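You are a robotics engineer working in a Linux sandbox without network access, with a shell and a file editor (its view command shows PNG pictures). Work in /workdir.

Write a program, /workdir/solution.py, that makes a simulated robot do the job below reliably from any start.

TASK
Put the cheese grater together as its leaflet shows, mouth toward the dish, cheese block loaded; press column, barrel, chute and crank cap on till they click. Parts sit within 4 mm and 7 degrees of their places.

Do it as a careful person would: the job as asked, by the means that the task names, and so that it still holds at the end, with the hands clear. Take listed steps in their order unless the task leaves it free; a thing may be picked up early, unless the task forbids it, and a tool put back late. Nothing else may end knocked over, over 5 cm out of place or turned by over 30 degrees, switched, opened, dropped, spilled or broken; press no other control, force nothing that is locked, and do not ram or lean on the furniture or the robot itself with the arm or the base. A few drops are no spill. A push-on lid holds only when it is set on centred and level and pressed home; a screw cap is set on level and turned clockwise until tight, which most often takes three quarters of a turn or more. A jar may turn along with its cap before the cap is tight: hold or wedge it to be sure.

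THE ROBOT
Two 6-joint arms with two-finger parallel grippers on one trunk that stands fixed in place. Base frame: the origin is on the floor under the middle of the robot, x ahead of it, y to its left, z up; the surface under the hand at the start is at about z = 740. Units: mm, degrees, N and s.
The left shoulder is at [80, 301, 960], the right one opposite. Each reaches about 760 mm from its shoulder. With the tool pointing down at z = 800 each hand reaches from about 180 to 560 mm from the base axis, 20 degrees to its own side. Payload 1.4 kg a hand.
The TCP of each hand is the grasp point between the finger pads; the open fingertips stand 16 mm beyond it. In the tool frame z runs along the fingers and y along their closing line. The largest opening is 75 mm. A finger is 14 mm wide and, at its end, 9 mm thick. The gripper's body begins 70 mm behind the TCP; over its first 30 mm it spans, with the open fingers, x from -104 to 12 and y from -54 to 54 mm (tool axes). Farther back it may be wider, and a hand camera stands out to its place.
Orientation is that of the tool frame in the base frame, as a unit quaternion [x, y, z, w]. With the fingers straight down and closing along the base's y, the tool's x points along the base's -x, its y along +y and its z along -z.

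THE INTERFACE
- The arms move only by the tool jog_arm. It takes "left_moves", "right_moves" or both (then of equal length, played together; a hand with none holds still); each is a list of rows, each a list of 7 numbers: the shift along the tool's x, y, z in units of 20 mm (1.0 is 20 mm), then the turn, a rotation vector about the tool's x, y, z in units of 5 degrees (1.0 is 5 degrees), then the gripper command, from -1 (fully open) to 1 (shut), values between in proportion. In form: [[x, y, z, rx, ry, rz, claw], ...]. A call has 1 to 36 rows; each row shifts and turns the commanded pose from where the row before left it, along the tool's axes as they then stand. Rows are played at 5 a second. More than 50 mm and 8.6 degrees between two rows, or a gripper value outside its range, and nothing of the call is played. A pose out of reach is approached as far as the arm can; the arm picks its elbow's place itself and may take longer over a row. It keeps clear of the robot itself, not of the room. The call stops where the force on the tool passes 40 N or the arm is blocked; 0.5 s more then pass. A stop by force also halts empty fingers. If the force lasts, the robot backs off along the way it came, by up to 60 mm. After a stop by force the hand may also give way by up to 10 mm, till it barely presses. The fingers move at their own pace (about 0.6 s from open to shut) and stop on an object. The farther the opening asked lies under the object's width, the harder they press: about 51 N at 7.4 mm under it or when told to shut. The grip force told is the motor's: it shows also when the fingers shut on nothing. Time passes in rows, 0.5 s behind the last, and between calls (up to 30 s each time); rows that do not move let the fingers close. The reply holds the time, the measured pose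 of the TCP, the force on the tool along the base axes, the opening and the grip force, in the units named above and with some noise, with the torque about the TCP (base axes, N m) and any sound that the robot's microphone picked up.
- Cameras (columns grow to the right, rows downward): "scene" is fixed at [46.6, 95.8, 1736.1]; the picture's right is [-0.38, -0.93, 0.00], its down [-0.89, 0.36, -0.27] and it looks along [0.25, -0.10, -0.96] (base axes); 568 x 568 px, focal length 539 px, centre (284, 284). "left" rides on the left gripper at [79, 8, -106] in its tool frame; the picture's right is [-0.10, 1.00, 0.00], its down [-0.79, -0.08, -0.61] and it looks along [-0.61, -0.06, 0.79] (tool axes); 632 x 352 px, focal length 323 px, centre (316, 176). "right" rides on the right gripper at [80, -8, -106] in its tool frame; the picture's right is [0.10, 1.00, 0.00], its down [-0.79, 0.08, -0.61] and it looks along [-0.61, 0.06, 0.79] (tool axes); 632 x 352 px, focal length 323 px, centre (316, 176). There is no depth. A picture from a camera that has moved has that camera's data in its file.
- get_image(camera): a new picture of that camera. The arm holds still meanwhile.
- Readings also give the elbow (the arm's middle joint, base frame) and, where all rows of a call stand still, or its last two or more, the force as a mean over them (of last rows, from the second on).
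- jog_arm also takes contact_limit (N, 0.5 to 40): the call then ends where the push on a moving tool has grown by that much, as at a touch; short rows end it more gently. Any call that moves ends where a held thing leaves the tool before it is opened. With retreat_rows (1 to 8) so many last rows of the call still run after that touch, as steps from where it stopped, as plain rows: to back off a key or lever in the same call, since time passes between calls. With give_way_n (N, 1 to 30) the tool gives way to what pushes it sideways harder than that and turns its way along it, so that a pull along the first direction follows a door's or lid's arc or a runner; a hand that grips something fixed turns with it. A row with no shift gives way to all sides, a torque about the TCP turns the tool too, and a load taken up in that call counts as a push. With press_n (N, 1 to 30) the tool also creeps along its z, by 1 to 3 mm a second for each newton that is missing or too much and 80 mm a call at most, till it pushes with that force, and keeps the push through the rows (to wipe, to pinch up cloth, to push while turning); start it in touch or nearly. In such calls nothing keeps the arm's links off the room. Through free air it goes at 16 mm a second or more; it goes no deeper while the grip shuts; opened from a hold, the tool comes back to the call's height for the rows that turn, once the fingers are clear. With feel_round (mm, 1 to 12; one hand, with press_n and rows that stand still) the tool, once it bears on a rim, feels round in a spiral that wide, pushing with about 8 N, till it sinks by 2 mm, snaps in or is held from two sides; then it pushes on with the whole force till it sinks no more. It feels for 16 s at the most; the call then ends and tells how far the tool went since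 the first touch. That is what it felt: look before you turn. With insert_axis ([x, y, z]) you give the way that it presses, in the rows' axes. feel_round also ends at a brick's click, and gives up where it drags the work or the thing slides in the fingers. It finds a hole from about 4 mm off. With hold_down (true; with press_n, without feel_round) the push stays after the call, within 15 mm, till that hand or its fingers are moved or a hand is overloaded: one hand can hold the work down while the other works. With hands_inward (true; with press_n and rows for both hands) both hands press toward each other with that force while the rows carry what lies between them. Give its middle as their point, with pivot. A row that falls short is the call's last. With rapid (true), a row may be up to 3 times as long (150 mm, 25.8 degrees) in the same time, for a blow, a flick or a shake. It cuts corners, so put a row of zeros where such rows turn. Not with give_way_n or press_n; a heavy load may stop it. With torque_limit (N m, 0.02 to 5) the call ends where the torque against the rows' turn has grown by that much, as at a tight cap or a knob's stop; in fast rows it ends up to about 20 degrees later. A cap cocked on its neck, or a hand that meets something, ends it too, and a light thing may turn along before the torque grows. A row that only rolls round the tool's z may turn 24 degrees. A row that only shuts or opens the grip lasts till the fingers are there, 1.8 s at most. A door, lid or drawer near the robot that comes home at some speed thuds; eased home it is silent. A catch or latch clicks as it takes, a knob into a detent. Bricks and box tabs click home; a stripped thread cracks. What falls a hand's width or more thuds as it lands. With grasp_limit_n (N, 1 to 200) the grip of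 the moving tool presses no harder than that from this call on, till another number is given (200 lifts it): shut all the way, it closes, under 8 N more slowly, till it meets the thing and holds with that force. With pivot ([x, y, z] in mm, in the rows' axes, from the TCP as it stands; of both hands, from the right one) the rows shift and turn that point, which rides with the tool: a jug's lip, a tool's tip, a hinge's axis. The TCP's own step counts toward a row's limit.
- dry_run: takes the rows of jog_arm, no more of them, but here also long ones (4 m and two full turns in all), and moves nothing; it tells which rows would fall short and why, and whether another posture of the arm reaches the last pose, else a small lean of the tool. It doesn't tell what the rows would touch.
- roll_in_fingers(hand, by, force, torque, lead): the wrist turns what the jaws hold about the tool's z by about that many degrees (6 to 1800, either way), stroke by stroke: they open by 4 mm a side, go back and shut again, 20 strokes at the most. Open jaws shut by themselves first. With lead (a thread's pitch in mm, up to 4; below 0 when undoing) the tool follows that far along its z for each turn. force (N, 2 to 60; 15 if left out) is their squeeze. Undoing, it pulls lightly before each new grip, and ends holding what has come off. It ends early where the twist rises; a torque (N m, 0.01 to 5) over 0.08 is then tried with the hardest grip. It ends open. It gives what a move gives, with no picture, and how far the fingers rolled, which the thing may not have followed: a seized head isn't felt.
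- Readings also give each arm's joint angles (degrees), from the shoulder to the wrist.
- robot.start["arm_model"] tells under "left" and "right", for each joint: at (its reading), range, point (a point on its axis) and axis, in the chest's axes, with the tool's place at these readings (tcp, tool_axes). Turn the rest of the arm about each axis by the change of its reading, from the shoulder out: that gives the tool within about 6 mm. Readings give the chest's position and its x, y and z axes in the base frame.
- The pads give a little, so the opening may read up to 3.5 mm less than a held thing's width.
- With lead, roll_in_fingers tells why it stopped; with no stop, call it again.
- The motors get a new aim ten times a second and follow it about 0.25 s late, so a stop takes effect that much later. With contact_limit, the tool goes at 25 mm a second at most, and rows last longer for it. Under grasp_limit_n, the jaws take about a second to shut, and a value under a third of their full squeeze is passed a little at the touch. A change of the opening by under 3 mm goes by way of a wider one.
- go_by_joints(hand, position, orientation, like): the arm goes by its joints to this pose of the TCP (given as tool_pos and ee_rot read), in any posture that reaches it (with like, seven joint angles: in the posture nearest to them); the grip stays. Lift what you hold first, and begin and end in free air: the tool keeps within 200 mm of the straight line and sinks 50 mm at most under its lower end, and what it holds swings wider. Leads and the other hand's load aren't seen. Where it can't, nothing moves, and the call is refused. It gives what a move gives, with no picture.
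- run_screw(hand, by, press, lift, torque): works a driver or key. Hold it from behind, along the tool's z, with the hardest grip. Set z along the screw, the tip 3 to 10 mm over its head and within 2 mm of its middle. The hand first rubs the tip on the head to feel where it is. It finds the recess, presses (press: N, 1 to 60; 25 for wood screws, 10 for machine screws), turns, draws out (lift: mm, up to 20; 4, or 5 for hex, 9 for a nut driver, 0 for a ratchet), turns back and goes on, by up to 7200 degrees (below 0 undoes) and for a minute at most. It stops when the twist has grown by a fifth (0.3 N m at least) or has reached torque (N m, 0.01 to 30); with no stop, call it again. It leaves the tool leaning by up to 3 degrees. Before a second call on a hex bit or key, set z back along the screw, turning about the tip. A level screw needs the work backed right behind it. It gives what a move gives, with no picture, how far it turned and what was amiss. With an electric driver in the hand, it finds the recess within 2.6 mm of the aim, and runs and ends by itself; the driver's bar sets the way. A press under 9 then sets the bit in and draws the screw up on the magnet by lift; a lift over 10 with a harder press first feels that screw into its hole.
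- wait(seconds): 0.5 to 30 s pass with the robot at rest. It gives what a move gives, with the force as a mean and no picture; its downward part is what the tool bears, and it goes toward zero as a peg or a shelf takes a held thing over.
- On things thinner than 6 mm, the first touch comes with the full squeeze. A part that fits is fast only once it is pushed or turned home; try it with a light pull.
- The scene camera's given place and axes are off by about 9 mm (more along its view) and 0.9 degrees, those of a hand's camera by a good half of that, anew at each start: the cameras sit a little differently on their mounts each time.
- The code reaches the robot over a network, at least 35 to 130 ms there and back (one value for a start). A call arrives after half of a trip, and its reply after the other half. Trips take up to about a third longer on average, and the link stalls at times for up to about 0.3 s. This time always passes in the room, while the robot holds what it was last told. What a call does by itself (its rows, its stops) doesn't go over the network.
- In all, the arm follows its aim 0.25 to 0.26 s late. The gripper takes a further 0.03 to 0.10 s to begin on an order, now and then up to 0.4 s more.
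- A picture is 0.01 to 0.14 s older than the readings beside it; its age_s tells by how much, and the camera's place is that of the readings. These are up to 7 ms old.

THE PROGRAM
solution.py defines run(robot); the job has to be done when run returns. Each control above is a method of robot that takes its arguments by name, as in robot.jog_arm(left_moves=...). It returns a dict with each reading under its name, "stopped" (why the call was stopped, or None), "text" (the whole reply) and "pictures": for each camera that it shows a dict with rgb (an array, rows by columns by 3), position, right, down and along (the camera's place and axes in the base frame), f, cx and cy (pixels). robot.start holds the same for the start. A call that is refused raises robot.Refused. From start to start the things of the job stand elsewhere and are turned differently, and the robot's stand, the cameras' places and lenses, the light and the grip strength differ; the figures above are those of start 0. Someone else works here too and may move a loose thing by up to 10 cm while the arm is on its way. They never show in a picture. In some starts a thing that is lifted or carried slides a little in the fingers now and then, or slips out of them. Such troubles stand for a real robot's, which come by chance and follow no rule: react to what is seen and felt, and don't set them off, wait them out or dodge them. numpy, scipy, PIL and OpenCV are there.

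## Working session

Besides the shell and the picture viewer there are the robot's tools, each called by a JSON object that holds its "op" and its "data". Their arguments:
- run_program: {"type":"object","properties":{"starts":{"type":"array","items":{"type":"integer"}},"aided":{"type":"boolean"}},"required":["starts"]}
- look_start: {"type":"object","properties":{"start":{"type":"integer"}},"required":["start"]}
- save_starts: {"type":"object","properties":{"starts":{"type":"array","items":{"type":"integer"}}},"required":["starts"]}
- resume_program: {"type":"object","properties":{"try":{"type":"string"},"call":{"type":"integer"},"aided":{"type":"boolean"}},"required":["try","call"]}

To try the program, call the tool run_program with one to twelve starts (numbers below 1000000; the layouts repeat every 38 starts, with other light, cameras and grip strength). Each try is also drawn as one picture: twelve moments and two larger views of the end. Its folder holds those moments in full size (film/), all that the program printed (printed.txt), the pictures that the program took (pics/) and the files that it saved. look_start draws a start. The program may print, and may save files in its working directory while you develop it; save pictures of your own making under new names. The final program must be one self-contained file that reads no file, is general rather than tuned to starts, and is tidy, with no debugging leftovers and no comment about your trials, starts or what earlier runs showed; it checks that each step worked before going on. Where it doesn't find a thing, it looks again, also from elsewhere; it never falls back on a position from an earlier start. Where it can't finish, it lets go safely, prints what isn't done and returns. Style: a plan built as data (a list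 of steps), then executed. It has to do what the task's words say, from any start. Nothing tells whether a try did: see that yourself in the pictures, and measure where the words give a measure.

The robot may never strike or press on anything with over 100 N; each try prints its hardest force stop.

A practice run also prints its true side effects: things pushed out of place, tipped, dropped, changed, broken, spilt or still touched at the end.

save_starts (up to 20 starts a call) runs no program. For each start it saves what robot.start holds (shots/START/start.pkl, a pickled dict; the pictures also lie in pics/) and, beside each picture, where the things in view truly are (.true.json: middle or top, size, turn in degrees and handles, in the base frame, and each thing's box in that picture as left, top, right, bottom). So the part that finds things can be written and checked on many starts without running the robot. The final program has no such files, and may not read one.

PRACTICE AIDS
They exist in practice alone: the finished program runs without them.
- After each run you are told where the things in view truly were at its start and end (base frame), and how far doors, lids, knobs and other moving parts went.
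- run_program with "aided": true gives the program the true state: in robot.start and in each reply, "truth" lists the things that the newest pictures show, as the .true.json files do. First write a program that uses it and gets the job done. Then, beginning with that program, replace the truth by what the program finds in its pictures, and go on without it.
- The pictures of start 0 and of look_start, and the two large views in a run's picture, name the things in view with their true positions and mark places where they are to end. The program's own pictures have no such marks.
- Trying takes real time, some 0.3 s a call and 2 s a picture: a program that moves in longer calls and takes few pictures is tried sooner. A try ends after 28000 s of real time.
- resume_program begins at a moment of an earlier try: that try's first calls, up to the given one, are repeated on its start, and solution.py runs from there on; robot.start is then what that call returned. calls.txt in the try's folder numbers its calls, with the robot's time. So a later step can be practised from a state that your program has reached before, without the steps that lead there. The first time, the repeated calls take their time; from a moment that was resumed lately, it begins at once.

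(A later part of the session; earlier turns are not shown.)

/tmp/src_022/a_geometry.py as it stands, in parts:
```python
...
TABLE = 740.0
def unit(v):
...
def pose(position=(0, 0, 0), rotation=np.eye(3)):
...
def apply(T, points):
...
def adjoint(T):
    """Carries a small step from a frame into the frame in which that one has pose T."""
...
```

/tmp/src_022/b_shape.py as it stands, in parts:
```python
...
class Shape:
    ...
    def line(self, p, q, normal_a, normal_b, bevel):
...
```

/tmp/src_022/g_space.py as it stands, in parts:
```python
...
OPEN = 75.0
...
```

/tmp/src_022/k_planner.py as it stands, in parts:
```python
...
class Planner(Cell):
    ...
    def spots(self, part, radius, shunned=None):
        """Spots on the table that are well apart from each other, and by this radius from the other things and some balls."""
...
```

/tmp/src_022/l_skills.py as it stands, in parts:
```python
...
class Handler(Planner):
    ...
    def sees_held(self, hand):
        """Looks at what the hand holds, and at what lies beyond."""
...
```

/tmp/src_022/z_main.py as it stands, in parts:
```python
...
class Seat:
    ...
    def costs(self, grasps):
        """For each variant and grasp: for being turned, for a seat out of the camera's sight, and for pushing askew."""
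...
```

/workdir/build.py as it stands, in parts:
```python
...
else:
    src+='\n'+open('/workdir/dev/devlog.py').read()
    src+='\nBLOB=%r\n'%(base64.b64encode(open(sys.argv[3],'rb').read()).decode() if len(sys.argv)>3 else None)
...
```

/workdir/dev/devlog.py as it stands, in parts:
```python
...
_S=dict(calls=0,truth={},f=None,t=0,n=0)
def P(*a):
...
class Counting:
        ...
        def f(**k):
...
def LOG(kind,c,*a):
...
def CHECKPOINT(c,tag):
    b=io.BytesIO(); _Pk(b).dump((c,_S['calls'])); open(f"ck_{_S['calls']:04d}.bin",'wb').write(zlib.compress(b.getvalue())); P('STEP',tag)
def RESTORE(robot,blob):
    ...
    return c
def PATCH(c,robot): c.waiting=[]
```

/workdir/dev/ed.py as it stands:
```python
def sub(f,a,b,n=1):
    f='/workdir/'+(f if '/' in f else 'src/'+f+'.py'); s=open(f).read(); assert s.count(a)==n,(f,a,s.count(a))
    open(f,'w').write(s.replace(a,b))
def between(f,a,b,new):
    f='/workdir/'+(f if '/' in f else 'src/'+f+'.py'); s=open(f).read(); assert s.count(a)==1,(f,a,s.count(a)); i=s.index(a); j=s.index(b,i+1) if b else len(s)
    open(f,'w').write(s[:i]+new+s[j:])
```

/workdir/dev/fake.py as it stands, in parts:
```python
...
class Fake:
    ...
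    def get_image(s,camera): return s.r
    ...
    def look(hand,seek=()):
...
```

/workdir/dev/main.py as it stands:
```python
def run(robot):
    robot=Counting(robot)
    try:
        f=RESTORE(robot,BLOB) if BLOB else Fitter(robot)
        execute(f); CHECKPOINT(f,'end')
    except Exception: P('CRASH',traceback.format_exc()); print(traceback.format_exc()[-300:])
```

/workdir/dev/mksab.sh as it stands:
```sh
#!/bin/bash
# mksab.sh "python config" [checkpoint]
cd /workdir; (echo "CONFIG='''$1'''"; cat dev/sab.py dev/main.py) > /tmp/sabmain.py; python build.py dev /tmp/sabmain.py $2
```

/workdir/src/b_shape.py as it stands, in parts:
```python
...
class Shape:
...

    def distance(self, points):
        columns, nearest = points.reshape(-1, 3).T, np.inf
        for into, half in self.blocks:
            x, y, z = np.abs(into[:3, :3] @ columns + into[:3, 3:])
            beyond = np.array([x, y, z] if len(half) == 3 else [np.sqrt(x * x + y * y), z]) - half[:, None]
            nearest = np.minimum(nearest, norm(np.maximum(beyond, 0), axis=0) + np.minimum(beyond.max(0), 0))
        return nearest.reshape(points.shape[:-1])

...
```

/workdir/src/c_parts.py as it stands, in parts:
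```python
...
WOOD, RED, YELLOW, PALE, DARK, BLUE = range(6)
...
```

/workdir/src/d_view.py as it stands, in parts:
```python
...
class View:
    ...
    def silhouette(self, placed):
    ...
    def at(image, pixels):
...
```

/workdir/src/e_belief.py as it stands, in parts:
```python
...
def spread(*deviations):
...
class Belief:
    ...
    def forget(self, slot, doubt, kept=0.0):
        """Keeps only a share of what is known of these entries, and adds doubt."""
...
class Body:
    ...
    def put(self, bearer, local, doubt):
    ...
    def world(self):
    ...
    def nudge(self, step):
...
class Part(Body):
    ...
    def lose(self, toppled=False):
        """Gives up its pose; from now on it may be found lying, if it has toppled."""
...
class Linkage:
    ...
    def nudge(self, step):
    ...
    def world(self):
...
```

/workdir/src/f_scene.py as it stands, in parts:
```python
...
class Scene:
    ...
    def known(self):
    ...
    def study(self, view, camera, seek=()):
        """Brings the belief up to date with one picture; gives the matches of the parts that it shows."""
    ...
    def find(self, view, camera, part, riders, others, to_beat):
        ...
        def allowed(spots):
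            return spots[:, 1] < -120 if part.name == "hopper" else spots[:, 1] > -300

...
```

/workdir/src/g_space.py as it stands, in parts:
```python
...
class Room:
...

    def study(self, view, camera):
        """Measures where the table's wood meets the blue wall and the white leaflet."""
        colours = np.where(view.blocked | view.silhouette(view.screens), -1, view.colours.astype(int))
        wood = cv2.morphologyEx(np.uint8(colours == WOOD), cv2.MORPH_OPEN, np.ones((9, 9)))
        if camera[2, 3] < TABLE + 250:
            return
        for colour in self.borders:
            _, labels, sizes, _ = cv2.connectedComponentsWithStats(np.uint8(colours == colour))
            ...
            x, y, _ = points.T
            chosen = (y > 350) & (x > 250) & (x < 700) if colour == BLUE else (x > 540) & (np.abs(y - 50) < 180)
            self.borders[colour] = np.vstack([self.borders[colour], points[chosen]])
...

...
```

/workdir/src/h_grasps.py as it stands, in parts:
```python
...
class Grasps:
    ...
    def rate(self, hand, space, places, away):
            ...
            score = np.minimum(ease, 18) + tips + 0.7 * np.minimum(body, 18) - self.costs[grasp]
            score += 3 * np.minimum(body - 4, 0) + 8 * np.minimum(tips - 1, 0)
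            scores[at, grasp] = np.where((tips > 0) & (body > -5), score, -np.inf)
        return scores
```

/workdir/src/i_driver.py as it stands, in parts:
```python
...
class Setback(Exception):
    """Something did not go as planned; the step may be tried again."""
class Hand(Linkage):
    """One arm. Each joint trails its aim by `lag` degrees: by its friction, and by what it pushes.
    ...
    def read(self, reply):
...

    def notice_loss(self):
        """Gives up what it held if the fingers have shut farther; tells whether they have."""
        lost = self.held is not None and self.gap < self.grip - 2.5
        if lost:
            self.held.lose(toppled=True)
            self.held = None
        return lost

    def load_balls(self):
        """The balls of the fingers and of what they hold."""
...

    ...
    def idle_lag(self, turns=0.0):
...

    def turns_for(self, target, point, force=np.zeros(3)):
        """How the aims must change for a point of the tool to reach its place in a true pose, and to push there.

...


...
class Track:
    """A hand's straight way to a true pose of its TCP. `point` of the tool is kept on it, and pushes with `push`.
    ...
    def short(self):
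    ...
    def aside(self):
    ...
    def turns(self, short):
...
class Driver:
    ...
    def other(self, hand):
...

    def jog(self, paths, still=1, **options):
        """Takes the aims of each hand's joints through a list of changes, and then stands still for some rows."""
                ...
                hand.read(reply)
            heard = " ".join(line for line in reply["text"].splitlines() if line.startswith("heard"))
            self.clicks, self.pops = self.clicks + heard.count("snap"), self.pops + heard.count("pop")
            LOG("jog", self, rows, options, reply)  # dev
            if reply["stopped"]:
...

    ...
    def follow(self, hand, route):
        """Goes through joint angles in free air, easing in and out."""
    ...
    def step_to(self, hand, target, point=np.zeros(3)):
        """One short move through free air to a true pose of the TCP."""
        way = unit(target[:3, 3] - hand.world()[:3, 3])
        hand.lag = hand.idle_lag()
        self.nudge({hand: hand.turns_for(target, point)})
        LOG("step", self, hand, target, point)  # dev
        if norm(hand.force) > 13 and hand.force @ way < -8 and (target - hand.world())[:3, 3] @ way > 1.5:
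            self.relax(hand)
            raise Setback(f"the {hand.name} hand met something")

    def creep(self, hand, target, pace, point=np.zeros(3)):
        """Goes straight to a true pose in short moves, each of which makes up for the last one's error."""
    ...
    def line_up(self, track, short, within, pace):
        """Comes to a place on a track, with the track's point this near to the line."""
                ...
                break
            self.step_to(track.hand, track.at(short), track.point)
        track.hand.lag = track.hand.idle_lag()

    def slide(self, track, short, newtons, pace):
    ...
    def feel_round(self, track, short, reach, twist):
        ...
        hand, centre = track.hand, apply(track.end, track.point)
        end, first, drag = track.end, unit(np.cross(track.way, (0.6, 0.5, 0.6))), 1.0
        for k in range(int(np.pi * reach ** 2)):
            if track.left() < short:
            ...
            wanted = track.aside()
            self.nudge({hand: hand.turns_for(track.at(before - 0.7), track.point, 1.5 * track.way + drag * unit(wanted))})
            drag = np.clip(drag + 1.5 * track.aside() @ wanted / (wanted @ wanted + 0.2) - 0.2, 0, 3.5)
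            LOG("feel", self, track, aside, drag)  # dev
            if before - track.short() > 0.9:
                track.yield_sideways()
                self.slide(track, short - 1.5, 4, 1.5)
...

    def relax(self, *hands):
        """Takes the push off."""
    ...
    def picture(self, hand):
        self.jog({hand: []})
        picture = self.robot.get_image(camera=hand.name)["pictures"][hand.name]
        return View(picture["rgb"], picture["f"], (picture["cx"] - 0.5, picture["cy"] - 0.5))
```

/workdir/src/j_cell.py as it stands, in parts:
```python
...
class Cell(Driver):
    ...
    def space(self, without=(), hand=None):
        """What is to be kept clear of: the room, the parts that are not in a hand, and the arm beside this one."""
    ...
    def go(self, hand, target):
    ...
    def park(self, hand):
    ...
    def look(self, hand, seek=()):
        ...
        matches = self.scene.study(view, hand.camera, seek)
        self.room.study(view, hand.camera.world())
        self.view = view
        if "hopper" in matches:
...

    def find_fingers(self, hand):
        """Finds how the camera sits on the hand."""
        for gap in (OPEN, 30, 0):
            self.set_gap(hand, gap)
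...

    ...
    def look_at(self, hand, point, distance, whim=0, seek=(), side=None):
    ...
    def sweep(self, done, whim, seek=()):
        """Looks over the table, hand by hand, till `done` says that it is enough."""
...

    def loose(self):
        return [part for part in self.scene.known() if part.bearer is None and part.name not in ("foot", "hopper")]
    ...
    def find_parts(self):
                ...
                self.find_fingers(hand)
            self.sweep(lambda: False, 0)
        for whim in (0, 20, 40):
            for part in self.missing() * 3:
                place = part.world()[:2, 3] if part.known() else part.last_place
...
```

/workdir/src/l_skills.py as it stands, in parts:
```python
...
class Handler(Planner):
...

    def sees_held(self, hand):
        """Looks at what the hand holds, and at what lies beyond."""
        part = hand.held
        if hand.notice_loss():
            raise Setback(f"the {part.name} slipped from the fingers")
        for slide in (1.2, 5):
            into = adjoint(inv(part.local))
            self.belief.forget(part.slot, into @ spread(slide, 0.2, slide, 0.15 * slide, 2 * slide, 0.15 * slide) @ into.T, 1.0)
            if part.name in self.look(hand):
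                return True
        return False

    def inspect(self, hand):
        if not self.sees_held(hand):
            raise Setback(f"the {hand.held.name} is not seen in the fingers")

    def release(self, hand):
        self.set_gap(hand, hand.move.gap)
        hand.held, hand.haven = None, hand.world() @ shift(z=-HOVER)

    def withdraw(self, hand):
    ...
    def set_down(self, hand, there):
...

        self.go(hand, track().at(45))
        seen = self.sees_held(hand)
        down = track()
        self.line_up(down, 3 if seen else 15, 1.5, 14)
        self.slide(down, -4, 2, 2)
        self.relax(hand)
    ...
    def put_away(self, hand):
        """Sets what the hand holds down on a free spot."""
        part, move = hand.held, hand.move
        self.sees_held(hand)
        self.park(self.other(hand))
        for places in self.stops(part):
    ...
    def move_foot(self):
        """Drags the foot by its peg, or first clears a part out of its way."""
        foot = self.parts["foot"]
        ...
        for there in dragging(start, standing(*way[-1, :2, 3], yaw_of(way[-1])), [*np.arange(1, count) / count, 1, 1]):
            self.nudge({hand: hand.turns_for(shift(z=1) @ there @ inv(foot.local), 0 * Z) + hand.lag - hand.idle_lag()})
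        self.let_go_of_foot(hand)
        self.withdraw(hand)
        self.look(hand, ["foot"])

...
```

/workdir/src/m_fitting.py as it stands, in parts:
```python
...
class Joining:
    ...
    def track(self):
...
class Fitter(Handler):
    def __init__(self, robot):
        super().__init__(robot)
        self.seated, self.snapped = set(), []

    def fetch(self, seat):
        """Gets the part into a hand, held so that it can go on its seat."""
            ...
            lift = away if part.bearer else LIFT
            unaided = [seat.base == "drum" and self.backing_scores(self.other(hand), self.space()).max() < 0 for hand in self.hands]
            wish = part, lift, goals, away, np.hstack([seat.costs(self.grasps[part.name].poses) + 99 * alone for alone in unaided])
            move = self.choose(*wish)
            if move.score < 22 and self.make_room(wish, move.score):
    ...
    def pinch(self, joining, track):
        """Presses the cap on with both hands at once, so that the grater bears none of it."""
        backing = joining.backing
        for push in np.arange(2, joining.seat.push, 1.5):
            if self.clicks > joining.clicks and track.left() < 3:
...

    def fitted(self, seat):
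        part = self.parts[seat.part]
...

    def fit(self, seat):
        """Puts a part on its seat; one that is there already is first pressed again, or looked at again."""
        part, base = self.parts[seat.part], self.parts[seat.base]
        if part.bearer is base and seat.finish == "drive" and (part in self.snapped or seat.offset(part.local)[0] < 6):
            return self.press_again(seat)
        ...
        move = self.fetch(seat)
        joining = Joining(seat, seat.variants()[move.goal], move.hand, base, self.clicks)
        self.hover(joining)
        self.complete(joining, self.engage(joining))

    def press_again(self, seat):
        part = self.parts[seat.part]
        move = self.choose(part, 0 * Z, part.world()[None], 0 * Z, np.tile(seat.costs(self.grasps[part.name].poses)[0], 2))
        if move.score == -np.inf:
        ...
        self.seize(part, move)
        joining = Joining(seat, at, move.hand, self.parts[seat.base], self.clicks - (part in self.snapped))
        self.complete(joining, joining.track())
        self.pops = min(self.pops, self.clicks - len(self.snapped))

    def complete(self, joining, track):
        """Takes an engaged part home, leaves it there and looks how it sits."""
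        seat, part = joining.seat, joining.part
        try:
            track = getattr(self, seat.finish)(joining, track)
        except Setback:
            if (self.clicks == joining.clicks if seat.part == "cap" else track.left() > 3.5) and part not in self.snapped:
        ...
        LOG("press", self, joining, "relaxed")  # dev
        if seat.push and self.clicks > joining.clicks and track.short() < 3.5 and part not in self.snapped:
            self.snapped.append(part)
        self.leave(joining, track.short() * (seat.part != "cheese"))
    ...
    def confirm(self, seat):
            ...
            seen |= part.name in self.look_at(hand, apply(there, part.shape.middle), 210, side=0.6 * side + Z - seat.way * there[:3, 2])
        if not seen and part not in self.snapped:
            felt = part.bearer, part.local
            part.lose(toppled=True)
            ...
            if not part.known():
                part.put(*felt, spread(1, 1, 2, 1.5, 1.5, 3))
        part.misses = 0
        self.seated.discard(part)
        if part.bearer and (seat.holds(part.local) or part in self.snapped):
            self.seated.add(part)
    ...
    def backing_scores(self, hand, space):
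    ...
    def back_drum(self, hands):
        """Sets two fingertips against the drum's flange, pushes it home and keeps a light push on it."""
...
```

```bash
cd /workdir; python dev/an5.py runs/026_start106
```

```text
begin   0.0   0.0 | cmd   0.0   0.0   0.0 | q   0.0   0.0   0.0   0.0
dith    0.1  -2.0 | cmd   0.0   0.0   0.0 | q   0.3  -0.1   0.0   0.5
dith    3.3  -0.2 | cmd   0.0   0.0   0.0 | q   0.7  -1.0   0.1   0.7
dith    1.6  -2.0 | cmd  -0.0   0.0  -0.0 | q   0.6  -0.5   0.0   0.7
out     1.1  -3.1 | cmd   0.2  -0.3   0.1 | q   0.6  -0.3   0.0   0.7
out     1.3  -2.5 | cmd   0.4  -0.6   0.3 | q   0.5  -0.4   0.0   0.7
out     4.2  -0.5 | cmd   0.5  -0.9   0.4 | q   0.8  -1.2   0.0   0.7
out     4.7  -0.9 | cmd   0.7  -1.3   0.5 | q   0.9  -1.4   0.1   0.7
out     5.2  -0.4 | cmd   0.9  -1.6   0.7 | q   1.1  -1.8   0.2   0.8
out     5.1  -1.7 | cmd   1.1  -1.9   0.8 | q   1.3  -1.8   0.3   0.8
out     5.8  -1.6 | cmd   1.3  -2.2   0.9 | q   1.6  -2.5   0.6   0.8
out     3.2  -4.4 | cmd   1.5  -2.5   1.1 | q   1.9  -2.2   1.0   0.8
out     6.5  -1.1 | cmd   1.6  -2.9   1.2 | q   2.0  -3.3   1.1   0.8
out     7.1  -1.5 | cmd   1.8  -3.2   1.4 | q   2.3  -3.7   1.3   0.8
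in      3.8  -5.2 | cmd   1.6  -2.9   1.2 | q   2.1  -2.6   1.1   0.8
in      4.2  -4.2 | cmd   1.5  -2.5   1.1 | q   2.0  -2.6   1.1   0.8
in      4.6  -2.8 | cmd   1.3  -2.2   0.9 | q   1.8  -2.5   0.9   0.8
in      2.0  -4.4 | cmd   1.1  -1.9   0.8 | q   1.6  -1.8   0.9   0.8
in      1.6  -4.8 | cmd   0.9  -1.6   0.7 | q   1.4  -1.4   0.7   0.8
in      2.1  -4.4 | cmd   0.7  -1.2   0.5 | q   1.5  -1.6   0.7   0.8
in      1.8  -2.9 | cmd   0.5  -0.9   0.4 | q   1.0  -1.0   0.4   0.8
in      2.4  -2.5 | cmd   0.4  -0.6   0.3 | q   1.0  -1.2   0.4   0.8
in     -0.7  -4.1 | cmd   0.2  -0.3   0.1 | q   0.6  -0.1   0.2   0.8
in     -0.3  -3.7 | cmd  -0.0   0.0  -0.0 | q   0.6  -0.2   0.2   0.8
down   -0.2  -5.4 | cmd  -0.0   0.3  -0.3 | q   0.5   0.3  -0.2   0.8
down    0.5  -5.8 | cmd  -0.1   0.6  -0.5 | q   0.4   0.6  -0.7   0.8
down   -0.7  -7.6 | cmd  -0.1   0.9  -0.8 | q   0.2   1.4  -1.1   0.8
down    2.6  -4.9 | cmd  -0.2   1.2  -1.1 | q   0.4   0.5  -1.0   0.8
down   -0.4  -8.7 | cmd  -0.2   1.5  -1.3 | q   0.3   1.6  -1.3   0.8
down   -0.6 -10.9 | cmd  -0.3   1.8  -1.6 | q   0.2   2.1  -1.7   0.8
down    0.2 -10.9 | cmd  -0.3   2.1  -1.8 | q   0.3   2.0  -1.8   0.8
down    1.5 -10.2 | cmd  -0.3   2.4  -2.1 | q   0.3   1.7  -1.8   0.8
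down   -0.2 -12.8 | cmd  -0.4   2.7  -2.3 | q   0.2   2.4  -2.1   0.8
down    0.2 -14.6 | cmd  -0.4   3.0  -2.6 | q   0.2   3.0  -2.7   0.8
pitch   4.2 -10.3 | cmd  -0.2   2.6  -2.3 | q   0.4   1.7  -2.5   0.8
pitch   3.8 -10.4 | cmd   0.0   2.2  -1.9 | q   0.4   1.7  -2.3   0.8
pitch   2.7 -11.4 | cmd   0.3   1.8  -1.6 | q   0.4   1.9  -2.4   0.8
pitch   2.7 -11.4 | cmd   0.5   1.4  -1.3 | q   0.4   2.0  -2.3   0.8
pitch   2.7 -10.6 | cmd   0.7   1.0  -1.0 | q   0.6   1.3  -1.9   0.7
pitch   2.7 -10.6 | cmd   0.9   0.6  -0.7 | q   0.7   1.3  -1.9   0.7
pitch   3.0 -10.1 | cmd   1.2   0.2  -0.3 | q   1.6  -0.5  -0.4   0.7
pitch   3.1 -10.1 | cmd   1.4  -0.2  -0.0 | q   1.6  -0.6  -0.4   0.7
pitch   3.1 -10.1 | cmd   1.6  -0.6   0.3 | q   1.7  -0.6  -0.4   0.7
pitch   2.2 -11.0 | cmd   1.8  -1.0   0.7 | q   1.6  -0.3  -0.4   0.7
pitch   3.1 -10.5 | cmd   2.1  -1.4   1.0 | q   2.0  -1.2   0.1   0.7
pitch   2.4 -10.7 | cmd   2.3  -1.8   1.3 | q   2.7  -2.4   1.1   0.7
roll    3.0 -10.5 | cmd   2.3  -1.9   1.3 | q   2.9  -2.7   1.3   0.7
roll    3.1 -10.5 | cmd   2.3  -1.9   1.3 | q   2.9  -2.7   1.3   0.7
roll    3.1 -10.6 | cmd   2.3  -1.9   1.3 | q   2.9  -2.7   1.3   0.7
roll    3.1 -10.6 | cmd   2.3  -1.9   1.3 | q   2.9  -2.7   1.3   0.7
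roll    3.2 -10.6 | cmd   2.3  -1.9   1.3 | q   2.9  -2.7   1.3   0.8
roll    3.2 -10.6 | cmd   2.3  -1.8   1.3 | q   2.9  -2.8   1.3   0.8
roll    3.2 -10.7 | cmd   2.3  -1.8   1.3 | q   2.9  -2.8   1.3   0.8
roll    3.3 -10.7 | cmd   2.3  -1.8   1.3 | q   2.9  -2.8   1.3   0.8
roll    2.2 -11.9 | cmd   2.3  -1.8   1.3 | q   2.9  -2.5   1.3   1.3
roll    2.4 -11.9 | cmd   2.3  -1.8   1.3 | q   2.9  -2.5   1.3   1.3
roll    2.5 -11.9 | cmd   2.3  -1.8   1.3 | q   2.9  -2.5   1.3   1.3
roll    2.5 -11.9 | cmd   2.3  -1.8   1.3 | q   2.9  -2.6   1.3   1.3
```

```bash
cd /workdir; cp -r src /tmp/src_023
cat > /tmp/e.py <<'EOF'
exec(open('/workdir/dev/ed.py').read())
sub('i_driver','''    def turns_for(self, target''','''    def hang_free(self, travelled):
        """Takes it that the tool touches nothing. The aims scatter from move to move, so a short one tells only a share."""
        self.lag += min(0.3 + travelled / 22, 1) * (self.idle_lag() - self.lag)

    def turns_for(self, target''')
sub('i_driver','''        way = unit(target[:3, 3] - hand.world()[:3, 3])
        hand.lag = hand.idle_lag()
        self.nudge({hand: hand.turns_for(target, point)})
        LOG("step", self, hand, target, point)  # dev
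        if norm(hand.force) > 13 and hand.force @ way < -8 and (target - hand.world())[:3, 3] @ way > 1.5:
            self.relax(hand)
            raise Setback(f"the {hand.name} hand met something")
''','''        way = target[:3, 3] - hand.world()[:3, 3]
        self.nudge({hand: hand.turns_for(target, point)})
        LOG("step", self, hand, target, point)  # dev
        if norm(hand.force) > 13 and hand.force @ unit(way) < -8 and (target - hand.world())[:3, 3] @ unit(way) > 1.5:
            self.relax(hand)
            raise Setback(f"the {hand.name} hand met something")
        hand.hang_free(norm(way))
''')
sub('i_driver','''            self.step_to(track.hand, track.at(short), track.point)
        track.hand.lag = track.hand.idle_lag()
''','''            self.step_to(track.hand, track.at(short), track.point)
''')
sub('i_driver','''        end, first, drag = track.end, unit(np.cross(track.way, (0.6, 0.5, 0.6))), 1.0
''','''        end, rim, first, drag = track.end, track.short(), unit(np.cross(track.way, (0.6, 0.5, 0.6))), 1.0
''')
sub('i_driver','''track.at(before - 0.7), track.point''','''track.at(min(before, rim) - 0.7), track.point''')
sub('i_driver','''            if before - track.short() > 0.9:
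''','''            if min(before, rim) - track.short() > 0.9:
''')
EOF
python /tmp/e.py
cat > dev/exp3.py <<'EOF'
def run(robot):
    robot=Counting(robot); f=Fitter(robot); h=f.hands[1]; hang=Hand.hang_free
    for q in ([30,45,51,70,96,23],[10,20,90,60,96,23]):
      for mode in ('new','old'):
        Hand.hang_free=hang if mode=='new' else (lambda s,t: hang(s,99))
        out=[]
        for rep in range(6):
            q=np.array(q,float)
            f.follow(h,[h.q,q+(0,-12,0,0,0,0),q])
            t=Track(h,pose((0,0,-32))@h.world(),-Z,30*Z); c0=_S['calls']
            f.creep(h,t.at(16),9); f.line_up(t,9,0.6,3.6); n=_S['calls']-c0; pr=[]; sd=[]
            for k in range(6):
                b=t.short(); f.nudge({h:t.turns(b-1.5)}); pr.append(b-t.short()); sd.append(norm(t.aside()))
            out.append((n,np.mean(pr),np.std(pr),np.mean(sd)))
        print(q[2],mode,'calls/progress/sd/aside',' '.join(f'{a}/{b:.1f}/{c:.1f}/{d:.1f}' for a,b,c,d in out))
EOF
python build.py dev dev/exp3.py
```

```text
2478 lines
```

{"op": "run_program", "data": {"starts": [106], "aided": true}}

```text
start 106: the program ran to its end; ended at 372 s after 325 calls; force stops 0; side effects: none; picture: runs/027_start106/film.png
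truly, at the start (base frame, mm): grater foot middle [288.0, 81.0, 758.0], turned 6.0 degrees; cheese dish middle [357.0, -55.0, 757.0], turned -119.0 degrees; grater drum middle [270.0, 331.0, 788.0], turned -103.0 degrees; grater crank middle [410.0, 318.0, 759.0], turned 16.0 degrees; cheese block middle [456.0, 121.0, 758.0], turned -9.0 degrees; cheese pusher middle [327.0, -147.0, 771.0], turned 155.0 degrees; grater column middle [271.0, 209.0, 774.0], turned -143.0 degrees; grater barrel middle [357.0, 214.0, 783.0], turned -142.0 degrees; crank cap middle [517.0, 33.0, 747.0], turned 61.0 degrees; feed chute middle [475.0, -83.0, 761.0], turned -137.0 degrees; mill hopper middle [365.0, -280.0, 770.0], turned 0.0 degrees; cast iron pot middle [335.0, -485.0, 778.0], turned -90.0 degrees; cross bar middle [530.0, -460.0, 751.0], turned -180.0 degrees; sieve disc middle [300.0, -665.0, 751.0], turned 90.0 degrees; mill paddle middle [435.0, -670.0, 786.0], turned 120.0 degrees; mill crank middle [535.0, -641.0, 760.0], turned -90.0 degrees
truly, at the end (base frame, mm): grater foot middle [288.0, 81.0, 758.0], turned 6.0 degrees; cheese dish middle [357.0, -55.0, 757.0], turned -119.0 degrees; grater drum middle [270.0, 331.0, 788.0], turned -103.0 degrees; grater crank middle [410.0, 318.0, 759.0], turned 16.0 degrees; cheese block middle [456.0, 121.0, 758.0], turned -9.0 degrees; cheese pusher middle [327.0, -147.0, 771.0], turned 155.0 degrees; grater column middle [271.0, 209.0, 774.0], turned -143.0 degrees; grater barrel middle [357.0, 214.0, 783.0], turned -142.0 degrees; crank cap middle [517.0, 33.0, 747.0], turned 61.0 degrees; feed chute middle [475.0, -83.0, 761.0], turned -137.0 degrees; mill hopper middle [365.0, -280.0, 770.0], turned 0.0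 degrees; cross bar middle [530.0, -460.0, 751.0], turned -180.0 degrees; cast iron pot middle [335.0, -485.0, 778.0], turned -90.0 degrees; bean mill leaflet middle [704.0, -485.0, 873.0], turned -90.0 degrees; cheese grater leaflet middle [691.0, 100.0, 873.0], turned -89.0 degrees
51.0 new calls/progress/sd/aside 4/1.6/1.1/1.7 7/1.2/1.0/0.9 7/0.5/0.7/0.7 6/0.3/0.7/1.3 5/0.9/1.0/1.1 7/1.2/0.9/0.8
51.0 old calls/progress/sd/aside 5/-0.1/0.8/0.8 6/1.9/0.9/0.8 6/-0.4/0.7/1.0 4/1.1/1.0/2.9 7/2.0/1.1/1.3 12/0.5/0.9/0.8
90.0 new calls/progress/sd/aside 9/1.9/0.9/1.0 5/2.6/0.7/0.7 8/0.8/0.8/1.1 6/1.9/0.9/1.4 4/2.4/0.7/1.3 4/2.2/0.1/0.7
90.0 old calls/progress/sd/aside 8/1.1/0.7/1.2 7/1.9/0.9/0.9 9/1.5/0.6/1.0 7/1.3/0.6/1.1 5/0.7/0.5/1.6 9/1.2/1.1/0.6
```

```bash
cd /workdir; grep -h "grasp_limit_n': 20}" runs/023*/log.txt runs/022*/log.txt | cut -c1-140 | head -5; grep -n "def silhouette" -A16 src/d_view.py; cat dev/fake.py | head -70
```

```text
[209 289s]  jog l 3 sum [0. 0. 0. 0. 0. 0.] at [362.6 -25.5 773.1] F [ 2.2 -1.1  1.1] gap 5.1 {'grasp_limit_n': 20} 
[58 79s]  jog l 3 sum [0. 0. 0. 0. 0. 0.] at [397.7 397.3 773.5] F [-2.5 -0.8  6.9] gap 4.9 {'grasp_limit_n': 20} 
[59 83s]  jog l 3 sum [0. 0. 0. 0. 0. 0.] at [480.8 187.7 770.5] F [-2.3 -0.5 -0.1] gap 5.5 {'grasp_limit_n': 20} 
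[98 131s]  jog l 3 sum [0. 0. 0. 0. 0. 0.] at [419.4 168.6 772. ] F [0.7 0.1 0.5] gap 5.0 {'grasp_limit_n': 20} 
[108 144s]  jog l 3 sum [0. 0. 0. 0. 0. 0.] at [430.5 186.8 771.4] F [ 0.7  0.  -0.1] gap 5.5 {'grasp_limit_n': 20} 
47:    def silhouette(self, placed):
48-        mask = np.zeros_like(self.blocked)
49-        for shape, seen_at in placed:
50-            for corners, _ in shape.solids:
51-                points = apply(seen_at, corners)
52-                pixels = np.rint(self.project(points[points[:, 2] > 10])).astype(np.int32)
53-                if len(pixels) > 2:
54-                    cv2.fillConvexPoly(mask, cv2.convexHull(pixels), 1)
55-        return mask
56-
57-    @staticmethod
58-    def at(image, pixels):
59-        u, v = (np.clip(pixels[..., k] + 0.5, 0, image.shape[1 - k] - 1).astype(np.intp) for k in (0, 1))
60-        return image[v, u]
61-
62-    def block_fingers(self, tool_at, gap):
63-        """Leaves out the hand's own fingers and body."""
# smoke test: kinematic fake robot, truth-seeded belief
import sys,os,pickle,json,time; sys.path.insert(0,'/workdir'); D='/tmp/fk'+os.environ.get('FK',''); os.makedirs(D,exist_ok=True); os.chdir(D)
from solution import *
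import solution
solution.CHECKPOINT=lambda c,t:solution.P('STEP',t)
def true_pose(t): return standing(t['centre'][0],t['centre'][1],t['yaw'])
def layout(s):
    d=[t for c in ('scene','left','right') for t in json.load(open(f'/workdir/shots/{s}/pics/000_{c}.true.json'))['things']]
    T={solution._NAMES.get(t['name'],t['name']):true_pose(t) for t in d}; T['hopper']=T['mill hopper']@shift(-35); room=Room()
    room.wall=T['hopper'][1,3]+708; room.leaflet=T['hopper'][0,3]+35+230; room.mill=T['hopper'][1,3]-80
    return {n:T[n] for n in LOOKS},room
class Fake:
    Refused=RuntimeError
    def __init__(s,k):
        s.start=pickle.load(open(f'/workdir/shots/{k}/start.pkl','rb')); s.r={k:v for k,v in s.start.items()}; s.r['text']=''; s.r['stopped']=None; s.width={}; s.cmd={}; s.want=0
    def jog_arm(s,**kw):
        for h in SIDES:
            if h+'_moves' in kw:
                T=pose(s.r[h+'_tool_pos'],Rotation.from_quat(s.r[h+'_ee_rot']).as_matrix()); assert 0<len(kw[h+'_moves'])<=36
                q=joints_for(SIDES[h],T); C=s.cmd.get(h,T); H=np.array([.1,.2,.12,.7,.5,.6])
                for row in kw[h+'_moves']:
                    st=np.array(row[:6])*Driver.ROW; assert norm(st[:3])<=50 and norm(st[3:])<=8.6,st
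                    C=C@from_step(st); c=joints_for(SIDES[h],C); q=np.clip(q,c-H,c+H)
                s.cmd[h]=C; T=linkage(SIDES[h],q)[-1]; s.r[h+'_joint angles']=list(np.insert(q,2,0).round(1))
                if row[6]<1: s.width[h]=0
                s.r[h+'_tool_pos']=list(T[:3,3].round(1)); s.r[h+'_ee_rot']=list(Rotation.from_matrix(T[:3,:3]).as_quat().round(3)); s.r[h+'_finger_gap']=max((1-row[6])*37.5,s.want*(row[6]==1))
        return s.r
    def get_image(s,camera): return s.r
def seeded(k):
    f=Fitter(Counting(Fake(k))); T,f.room=layout(k)
    for n,p in f.parts.items(): p.lay(T[n],1,1); p.sightings=5
    pl=[T[n][:2,3] for n in T if n!='hopper']; f.span=np.min(pl,0),np.max(pl,0)
    def look(hand,seek=()):
        for p in f.parts.values(): p.sightings+=1
        return {n:None for n in f.parts}
    f.look=look; slide=f.slide; leave=f.leave
    def l2(j,short):
        leave(j,0)
    f.leave=l2
    def d2(j,t): f.clicks+=1; return t
    f.drive=f.pinch=d2
    seize=f.seize
    def p2(part,move): f.robot.r.want=move.width; seize(part,move)
    f.seize=p2; f.view=None; f.scene.square_scores=lambda *a:1.0*(np.abs(ROLLS-1)<.5)
    return f
if __name__=='__main__':
    for k in map(int,sys.argv[1:]):
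        f=seeded(k); t=time.time(); solution._S['calls']=0; solution.P('=====',k); execute(f); print(k,'calls',solution._S['calls'],'secs',round(time.time()-t),flush=True)
```

```bash
cd /workdir; cat > /tmp/e.py <<'EOF'
exec(open('/workdir/dev/ed.py').read())
# slips
between('i_driver','    def notice_loss','    def load_balls','''    def notice_loss(self):
        """Gives up what it held if the fingers have shut on nothing; tells whether they have."""
        lost = self.held is not None and self.gap < 2
        if lost:
            self.held.lose(toppled=True)
            self.held = None
        return lost

''')
between('l_skills','    def sees_held','    def release','''    def sees_held(self, hand):
        """Looks at what the hand holds, and lower down if it is not where it was. If it is not seen, it is taken to hang low."""
        part, was, down = hand.held, hand.held.local, -hand.world()[2, :3]
        for drop, slide in ((0, 1.2), (0, 5), (12, 5), (24, 5), (36, 5), (48, 5)):
            if hand.notice_loss():
                raise Setback(f"the {part.name} slipped from the fingers")
            part.local, into = pose(drop * down) @ was, adjoint(inv(was))
            self.belief.forget(part.slot, into @ spread(slide, 0.2, slide, 0.15 * slide, 2 * slide, 0.15 * slide) @ into.T, 1.0)
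            if part.name in self.look(hand):
                return True
        part.local = was
        return False

    def inspect(self, hand):
        if not self.sees_held(hand):
            raise Setback(f"the {hand.held.name} is not seen in the fingers")
        if abs(hand.gap - hand.grip) > 2.5 or norm(apply(hand.held.local, hand.move.grasp[:3, 3])) > 10:
            raise Setback(f"the {hand.held.name} has slid in the fingers")

''')
sub('l_skills','Looks at what the hand holds, and lower down if it is not where it was. If it is not seen, it is taken to hang low.','Looks at what the hand holds, and lower down if it is not where it was.')
sub('l_skills','''        self.go(hand, track().at(45))
        seen = self.sees_held(hand)
        down = track()
        self.line_up(down, 3 if seen else 15, 1.5, 14)
''','''        self.go(hand, track().at(45 if self.sees_held(hand) else 85))
        seen = self.sees_held(hand)
        down = track()
        self.line_up(down, 3 if seen else 55, 1.5, 14)
''')
sub('l_skills','''        part, move = hand.held, hand.move
        self.sees_held(hand)
''','''        part, move = hand.held, hand.move
''')
# foot
sub('l_skills','''0 * Z) + hand.lag - hand.idle_lag()})
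''','''0 * Z) + hand.lag - hand.idle_lag()})
            if abs(hand.gap - hand.grip) > 2:
                break
''')
sub('l_skills','"""Drags the foot by its peg, or first clears a part out of its way."""','"""Drags the foot by its peg as far as the grip holds, or first clears a part out of its way."""')
# stretched arms
sub('h_grasps','''            score += 3 * np.minimum(body - 4, 0) + 8 * np.minimum(tips - 1, 0)
''','''            score += 3 * np.minimum(body - 4, 0) + 8 * np.minimum(tips - 1, 0) + 0.08 * np.minimum(joints[0, :, 2] - 70, 0)
''')
# room
sub('f_scene','return spots[:, 1] < -120 if part.name','return np.abs(spots[:, 1] + 228) < 108 if part.name')
between('g_space','    def study(self, view, camera):','        if camera[2, 3]','''    def study(self, view, camera, things):
        """Measures where the table's wood meets the blue wall and the white leaflet, leaving out these things."""
        colours = np.where(view.blocked | view.silhouette(view.screens + things), -1, view.colours.astype(int))
        wood = cv2.morphologyEx(np.uint8(colours == WOOD), cv2.MORPH_OPEN, np.ones((9, 9)))
''')
between('g_space','            chosen = ','    def distance','''            chosen = (y > 350) & (x > 250) & (x < 700) if colour == BLUE else (x > 540) & (y > -130) & (y < 400)
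            self.borders[colour] = np.vstack([self.borders[colour], points[chosen]])
        if self.seen(BLUE):
            self.wall = np.median(self.borders[BLUE][:, 1])
        if self.seen(PALE):
            self.leaflet = np.percentile(self.borders[PALE][:, 0], 30)

    def seen(self, colour):
        return len(self.borders[colour]) > (300 if colour == BLUE else 600)

''')
sub('j_cell','''        self.room.study(view, hand.camera.world())
''','''        self.room.study(view, hand.camera.world(), [(part.shape, inv(hand.camera.world()) @ part.world()) for part in self.scene.known()])
''')
sub('j_cell','for gap in (OPEN, 30, 0):','for gap in (0, 30, OPEN):')
sub('j_cell','''            self.sweep(lambda: False, 0)
''','''            self.sweep(lambda: False, 0)
            self.find_borders()
''')
sub('j_cell','''    def loose(self):''','''    def find_borders(self):
        """Looks again for the mill, the leaflet and the wall, if they have not been seen."""
        borders = ((1, 430, -240, lambda: self.parts["hopper"].sightings > 1), (1, 660, 20, lambda: self.room.seen(PALE)),
                   (0, 660, 180, lambda: self.room.seen(PALE)), (0, 450, 420, lambda: self.room.seen(BLUE)))
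        for index, x, y, seen in borders * 3:
            if not seen():
                self.park(self.hands[1 - index])
                self.look_at(self.hands[index], np.r_[(x, y) + 20 * self.rng.normal(size=2), TABLE], 380, 15)

    def loose(self):''')
# pops
sub('m_fitting','self.seated, self.snapped = set(), []','self.seated, self.snapped, self.pops_before = set(), [], {}')
sub('m_fitting','''            unaided = [seat.base == "drum" and self.backing_scores(self.other(hand), self.space()).max() < 0 for hand in self.hands]
            wish = part, lift, goals, away, np.hstack([seat.costs(self.grasps[part.name].poses) + 99 * alone for alone in unaided])
''','''            wish = part, lift, goals, away, self.costs_at(seat)
''')
sub('m_fitting','''    def fetch(self, seat):''','''    def costs_at(self, seat):
        """A seat's costs for the grasps of both hands; at the drum, the other hand must be able to hold against the push."""
        unaided = [seat.base == "drum" and self.backing_scores(self.other(hand), self.space()).max() < 0 for hand in self.hands]
        return np.hstack([seat.costs(self.grasps[seat.part].poses) + 99 * alone for alone in unaided])

    def fetch(self, seat):''')
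between('m_fitting','    def fitted','    def fit(','''    def may_be_undone(self, part):
        """Whether a joint has popped since the part was last pressed, and pressing it could make that good."""
        uppermost = [snapped for snapped in self.snapped if snapped.name != "cap"][-1:]
        short_of_clicks = self.clicks - self.pops < len(self.snapped)
        return short_of_clicks and self.pops > self.pops_before[part] and (part.name == "cap" or part in uppermost)

    def fitted(self, seat):
        part = self.parts[seat.part]
        if part not in self.seated or not isinstance(part.bearer, Part):
            return False
        return part in self.snapped and not self.may_be_undone(part) if seat.push else part.misses < 4

''')
sub('m_fitting','if part.bearer is base and seat.finish == "drive" and','if part.bearer is base and seat.push and')
sub('m_fitting','np.tile(seat.costs(self.grasps[part.name].poses)[0], 2))','self.costs_at(seat)[0])')
sub('m_fitting','''self.clicks - (part in self.snapped))
        self.complete(joining, joining.track())
        self.pops = min(self.pops, self.clicks - len(self.snapped))
''','''self.clicks)
        if seat.base == "drum":
            joining.backing = self.back_drum([self.other(move.hand)])
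        self.complete(joining, joining.track())
''')
sub('m_fitting','''        seat, part = joining.seat, joining.part
        try:
''','''        seat, part = joining.seat, joining.part
        self.pops_before[part] = self.pops
        try:
''')
sub('m_fitting','''        if not seen and part not in self.snapped:
''','''        if not seen and (part not in self.snapped or self.may_be_undone(part)):
''')
sub('m_fitting','''                part.put(*felt, spread(1, 1, 2, 1.5, 1.5, 3))
''','''                part.put(*felt, spread(1, 1, 2, 1.5, 1.5, 3))
            elif part in self.snapped:
                self.snapped.remove(part)
''')
sub('dev/devlog.py','def PATCH(c,robot): c.waiting=[]','def PATCH(c,robot): c.waiting=[]; c.pops_before=getattr(c,"pops_before",None) or {p:0 for p in c.parts.values()}')
sub('dev/devlog.py',"P('STEP',tag)","P('STEP',tag,*(['ROOM',round(c.room.wall),round(c.room.leaflet),round(c.room.mill),[len(b) for b in c.room.borders.values()]] if 'dish' in tag or 'end'==tag else []),f'clicks {c.clicks}-{c.pops}/{len(c.snapped)}')")
EOF
python /tmp/e.py; python build.py dev; export OMP_NUM_THREADS=1 OPENBLAS_NUM_THREADS=1; python dev/fake.py 30
```

```text
2497 lines
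the grater is put together
30 calls 458 secs 22
```

```bash
cd /workdir; cat > /tmp/e.py <<'EOF'
exec(open('/workdir/dev/ed.py').read())
sub('m_fitting','''        if seat.base == "drum":
            joining.backing = self.back_drum([self.other(move.hand)])
        self.complete(joining, joining.track())
''','''        move.hand.haven = joining.track().at(seat.depth + 25)
        self.complete(joining, joining.track())
''')
sub('m_fitting','''        backing = joining.backing
''','''        backing = track.backing = joining.backing or self.back_drum([self.other(joining.hand)])
''')
sub('m_fitting','''        if seat.push and self.clicks > joining.clicks and track.short() < 3.5 and part not in self.snapped:
''','''        clicked = self.clicks - self.pops > len(self.snapped) or self.clicks > joining.clicks and track.short() < 3.5
        if seat.push and clicked and part not in self.snapped:
''')
sub('i_driver','''            heard = " ".join(line for line in reply["text"].splitlines() if line.startswith("heard"))
            self.clicks, self.pops = self.clicks + heard.count("snap"), self.pops + heard.count("pop")
''','''            self.listen(reply)
''')
sub('i_driver','''    def jog(self''','''    def listen(self, reply):
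        """Counts the joints that have snapped shut, and those that have popped open."""
        heard = " ".join(line for line in reply["text"].splitlines() if line.startswith("heard"))
        self.clicks, self.pops = self.clicks + heard.count("snap"), self.pops + heard.count("pop")

    def jog(self''')
sub('i_driver','''        picture = self.robot.get_image(camera=hand.name)["pictures"][hand.name]
''','''        reply = self.robot.get_image(camera=hand.name)
        self.listen(reply)
        if "heard" in reply["text"]: LOG("heard in picture", self, reply["text"][-100:])  # dev
        picture = reply["pictures"][hand.name]
''')
EOF
python /tmp/e.py; awk -F'[][ ]' '$2>=680 && $2<=698' runs/023_start106/log.txt | grep -v "text:" | cut -c1-170 | grep -v "  step\|   held" | head -30; grep "CHOOSE\|MOVED" runs/023_start106/log.txt | awk -F'[][ ]' '$2>=560 && $2<=760' | cut -c1-200
```

```text
[680 918s] LOOK r foot:0.84/223/4 dish:0.81/88/1 chute:0.81/195/18 crank:0.83/161/2 column:0.84/106/3 cap:0.79/70/0 cheese:0.84/55/0 barrel:0.70/57/1 | miss [] lost []
[681 920s]  jog r 3 sum [-2.1 -2.6 10.7  0.2 -0.7 -1. ] at [419.8 -53.9 795.2] F [-3.8 -2.6  1.2] gap 35.7  
[682 921s]  jog r 3 sum [ 1.4  0.2 11.4 -0.  -0.3  1.1] at [421.4 -47.3 785.9] F [0.3 0.3 2.1] gap 35.7  
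[683 922s]  jog r 3 sum [-0.6 -1.2 11.6 -0.1 -0.5 -0.4] at [422.4 -41.1 776.7] F [-4.5 -2.4  0.9] gap 35.7  
[684 923s]  jog r 1 sum [0. 0. 0. 0. 0. 0.] at [422.6 -40.8 776.7] F [-3.6 -2.2  2.1] gap 35.7  
[685 923s] LOOK r foot:0.78/145/7 dish:0.75/82/4 chute:0.78/170/9 crank:0.80/166/1 column:0.80/77/0 cheese:0.87/58/0 barrel:0.64/33/1 | miss [] lost []
[686 925s]  jog r 2 sum [-1.1 -1.   8.4  0.1 -0.4 -0.1] at [425.3 -34.6 771. ] F [-4.3 -1.6  1.3] gap 35.7  
[687 926s]  jog r 2 sum [ 0.8 -0.3  7.7 -0.2 -0.1  0.2] at [425.7 -30.7 763.9] F [-3.3 -2.5  1.5] gap 35.7  
[688 927s]  jog r 2 sum [ 2.6 -1.9  7.2  0.9  1.1 -0.1] at [430.6 -23.2 760.6] F [ 0.1 -1.4  5.4] gap 35.7  
[689 928s]  jog r 2 sum [ 4.4  4.4 -1.8 -0.5  1.2  0.9] at [430.8 -23.2 760.6] F [2.7 0.8 5.3] gap 35.7  
[690 929s]  jog r 2 sum [ 8.1  5.4  0.1 -1.2  1.3  1.2] at [430.1 -24.6 759.5] F [0.1 0.2 8.5] gap 35.7  
[691 930s]  jog r 2 sum [ 4.9  5.4 -0.5 -1.   1.   0.8] at [424.8 -29.  758. ] F [-0.4 -0.3 11. ] gap 35.7  
[692 931s]  jog r 3 sum [0. 0. 0. 0. 0. 0.] at [425.8 -29.6 757.6] F [-3.8 -1.3 10.4] gap 21.1 {'grasp_limit_n': 200} 
[693 932s]  jog r 3 sum [-14.5  -1.5 -20.2   0.1   0.    0.2] at [412.9 -38.  769. ] F [ 0.   0.5 -2.2] gap 21.1  
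[694 934s]  jog r 4 sum [-26.5  -8.3 -22.6   2.   -2.   -1.6] at [424.9 -30.7 805.9] F [ 5.   2.2 -2.4] gap 21.1  
[695 935s]  jog r 1 sum [0. 0. 0. 0. 0. 0.] at [424.9 -30.8 805.9] F [ 4.4  2.9 -1.9] gap 21.1  
[696 935s] LOOK r dish:0.77/78/0 foot:0.87/240/7 column:0.83/118/2 barrel:0.68/88/1 cap:0.78/93/3 crank:0.77/86/4 cheese:0.70/22/0 | miss [] lost ['chute'] chute(s0.30 n1
[696 935s] MOVED chute 685 [475.0, -83.0, 761.0] -137.0 -> 696 [468.0, -81.0, 761.0] -137.0 tilt 0
[697 942s]  jog r 27 sum [ 38.5 109.1 -35.1 -18.   15.2 144.9] at [374.8  -8.4 868.3] F [-1.5 -0.2  0.3] gap 21.1  
[698 943s]  jog r 1 sum [0. 0. 0. 0. 0. 0.] at [374.8  -8.4 868.3] F [-1.8  0.2  0.7] gap 21.1  
[626 835s] MOVED drum 609 [340.0, 84.0, 860.0] 26.0 -> 626 [344.0, 76.0, 860.0] 27.0 tilt 90
[636 855s] CHOOSE crank [398.5 318.  740. ] yaw 16 tilt 0 truth@636 [410.0, 318.0, 759.0] yaw 16.0 tilt 0 z [740.0, 778.0] take 34 end 36 direct -inf stops 73 score 23
[675 906s] CHOOSE crank [430.8   4.2 740. ] yaw 80 tilt 0 truth@675 [440.0, 5.0, 759.0] yaw 80.0 tilt 0 z [740.0, 778.0] take 32 end 36 direct 32 stops 1 score 33
[696 935s] MOVED chute 685 [475.0, -83.0, 761.0] -137.0 -> 696 [468.0, -81.0, 761.0] -137.0 tilt 0
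[754 1011s] CHOOSE cap [507.5  32.9 739.8] yaw 1 tilt 0 truth@754 [517.0, 33.0, 747.0] yaw 61.0 tilt 0 z [740.0, 755.0] take 34 end 32 direct 32 stops 1 score 32
```

```bash
cd /workdir; grep STEP runs/023_start78/log.txt | cut -c1-80; grep STEP runs/023_start99/log.txt | cut -c1-80 | head -12; grep -n "gap 33\|gap 3[0-9]\.[0-9] *$" runs/023_start99/log.txt | head -3 | cut -c1-160
```

```text
[0 0s] STEP find the parts
[45 63s] STEP put the dish in its place
[95 128s] STEP put the column in its place
[155 201s] STEP put the barrel in its place
[284 374s] STEP put the drum in its place
[481 662s] STEP put the crank in its place
[600 816s] STEP put the cap in its place
[679 915s] STEP put the chute in its place
[736 991s] STEP put the cheese in its place
[790 1063s] STEP put the pusher in its place
[794 1071s] STEP find the parts
[800 1082s] STEP put the pusher in its place
[864 1162s] STEP take the hands away
[865 1169s] STEP end
[0 0s] STEP find the parts
[45 62s] STEP move the parts over which the grater would grow
[87 109s] STEP find the parts
[91 118s] STEP put the dish in its place
[156 200s] STEP put the column in its place
[276 354s] STEP put the barrel in its place
[302 386s] STEP find the parts
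[420 780s] STEP stand up the parts that have toppled
[424 796s] STEP stand up the parts that have toppled
[430 814s] STEP stand up the parts that have toppled
[431 827s] STEP stand up the parts that have toppled
[431 827s] STEP stand up the parts that have toppled
4:[3 3s]  jog l 3 sum [0. 0. 0. 0. 0. 0.] at [358.5 316.  960.8] F [ 0.2  0.1 -0.2] gap 30.2  
5:[4 4s]  jog l 1 sum [0. 0. 0. 0. 0. 0.] at [358.5 316.  960.8] F [-0.2  0.9  0.5] gap 30.2  
320:[205 266s]  jog l 3 sum [0. 0. 0. 0. 0. 0.] at [297.6 396.8 776.6] F [ 0.9 -1.1  0.2] gap 33.3 {'grasp_limit_n': 200} 
```

```bash
cd /workdir; dev/mksab.sh "DROPS=['cap','chute','cheese','pusher'];SHOW=[];SHOVE=['cheese']" runs/023_start78/ck_0600.bin
```

```text
2533 lines
```

{"op": "resume_program", "data": {"try": "023_start78", "call": 600, "aided": true}}

```text
start 78: the program ran to its end; ended at 2128 s after 1008 calls; force stops 0; side effects: none; picture: runs/028_start78/film.png
truly, at the start (base frame, mm): grater foot middle [322.0, 68.0, 758.0], turned -89.0 degrees; cheese dish middle [447.0, 172.0, 757.0], turned 105.0 degrees; grater drum middle [323.0, -101.0, 788.0], turned -157.0 degrees; grater crank middle [610.0, 143.0, 759.0], turned 114.0 degrees; cheese block middle [396.0, -97.0, 758.0], turned 136.0 degrees; cheese pusher middle [618.0, -164.0, 771.0], turned -25.0 degrees; grater column middle [535.0, -33.0, 774.0], turned 165.0 degrees; grater barrel middle [346.0, 358.0, 783.0], turned -133.0 degrees; crank cap middle [564.0, -98.0, 747.0], turned 141.0 degrees; feed chute middle [447.0, 59.0, 761.0], turned -174.0 degrees; mill hopper middle [415.0, -280.0, 770.0], turned 0.0 degrees; cast iron pot middle [385.0, -485.0, 778.0], turned -90.0 degrees
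truly, at the end (base frame, mm): grater foot middle [321.0, 66.0, 758.0], turned -88.0 degrees; cheese dish middle [319.0, 101.0, 770.0], turned 93.0 degrees; grater drum middle [323.0, 20.0, 861.0], turned -175.0 degrees; grater crank middle [428.0, -44.0, 759.0], turned 123.0 degrees; cheese block middle [394.0, -98.0, 758.0], turned 133.0 degrees; cheese pusher middle [618.0, -164.0, 771.0], turned -25.0 degrees; grater column middle [322.0, 21.0, 793.0], turned 92.0 degrees; grater barrel middle [322.0, 24.0, 856.0], turned -86.0 degrees; crank cap middle [468.0, -10.0, 747.0], turned 74.0 degrees; feed chute middle [446.0, 63.0, 761.0], turned -174.0 degrees; mill hopper middle [415.0, -280.0, 770.0], turned 0.0 degrees; cast iron pot middle [385.0, -485.0, 778.0], turned -90.0 degrees
setback: the cap slipped from the fingers
setback: the cap is not where it was
setback: the cap is not where it was
setback: the cap is not where it was
setback: the cap is not where it was
setback: the cap is not where it was
setback: the crank did not take the square
setback: the crank did not go in
setback: the right hand met something
setback: the right hand met something
setback: the right hand met something
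setback: the right hand met something
not done: put the crank in its place; put the cap in its place; put the chute in its place; put the cheese in its place; put the pusher in its place
```

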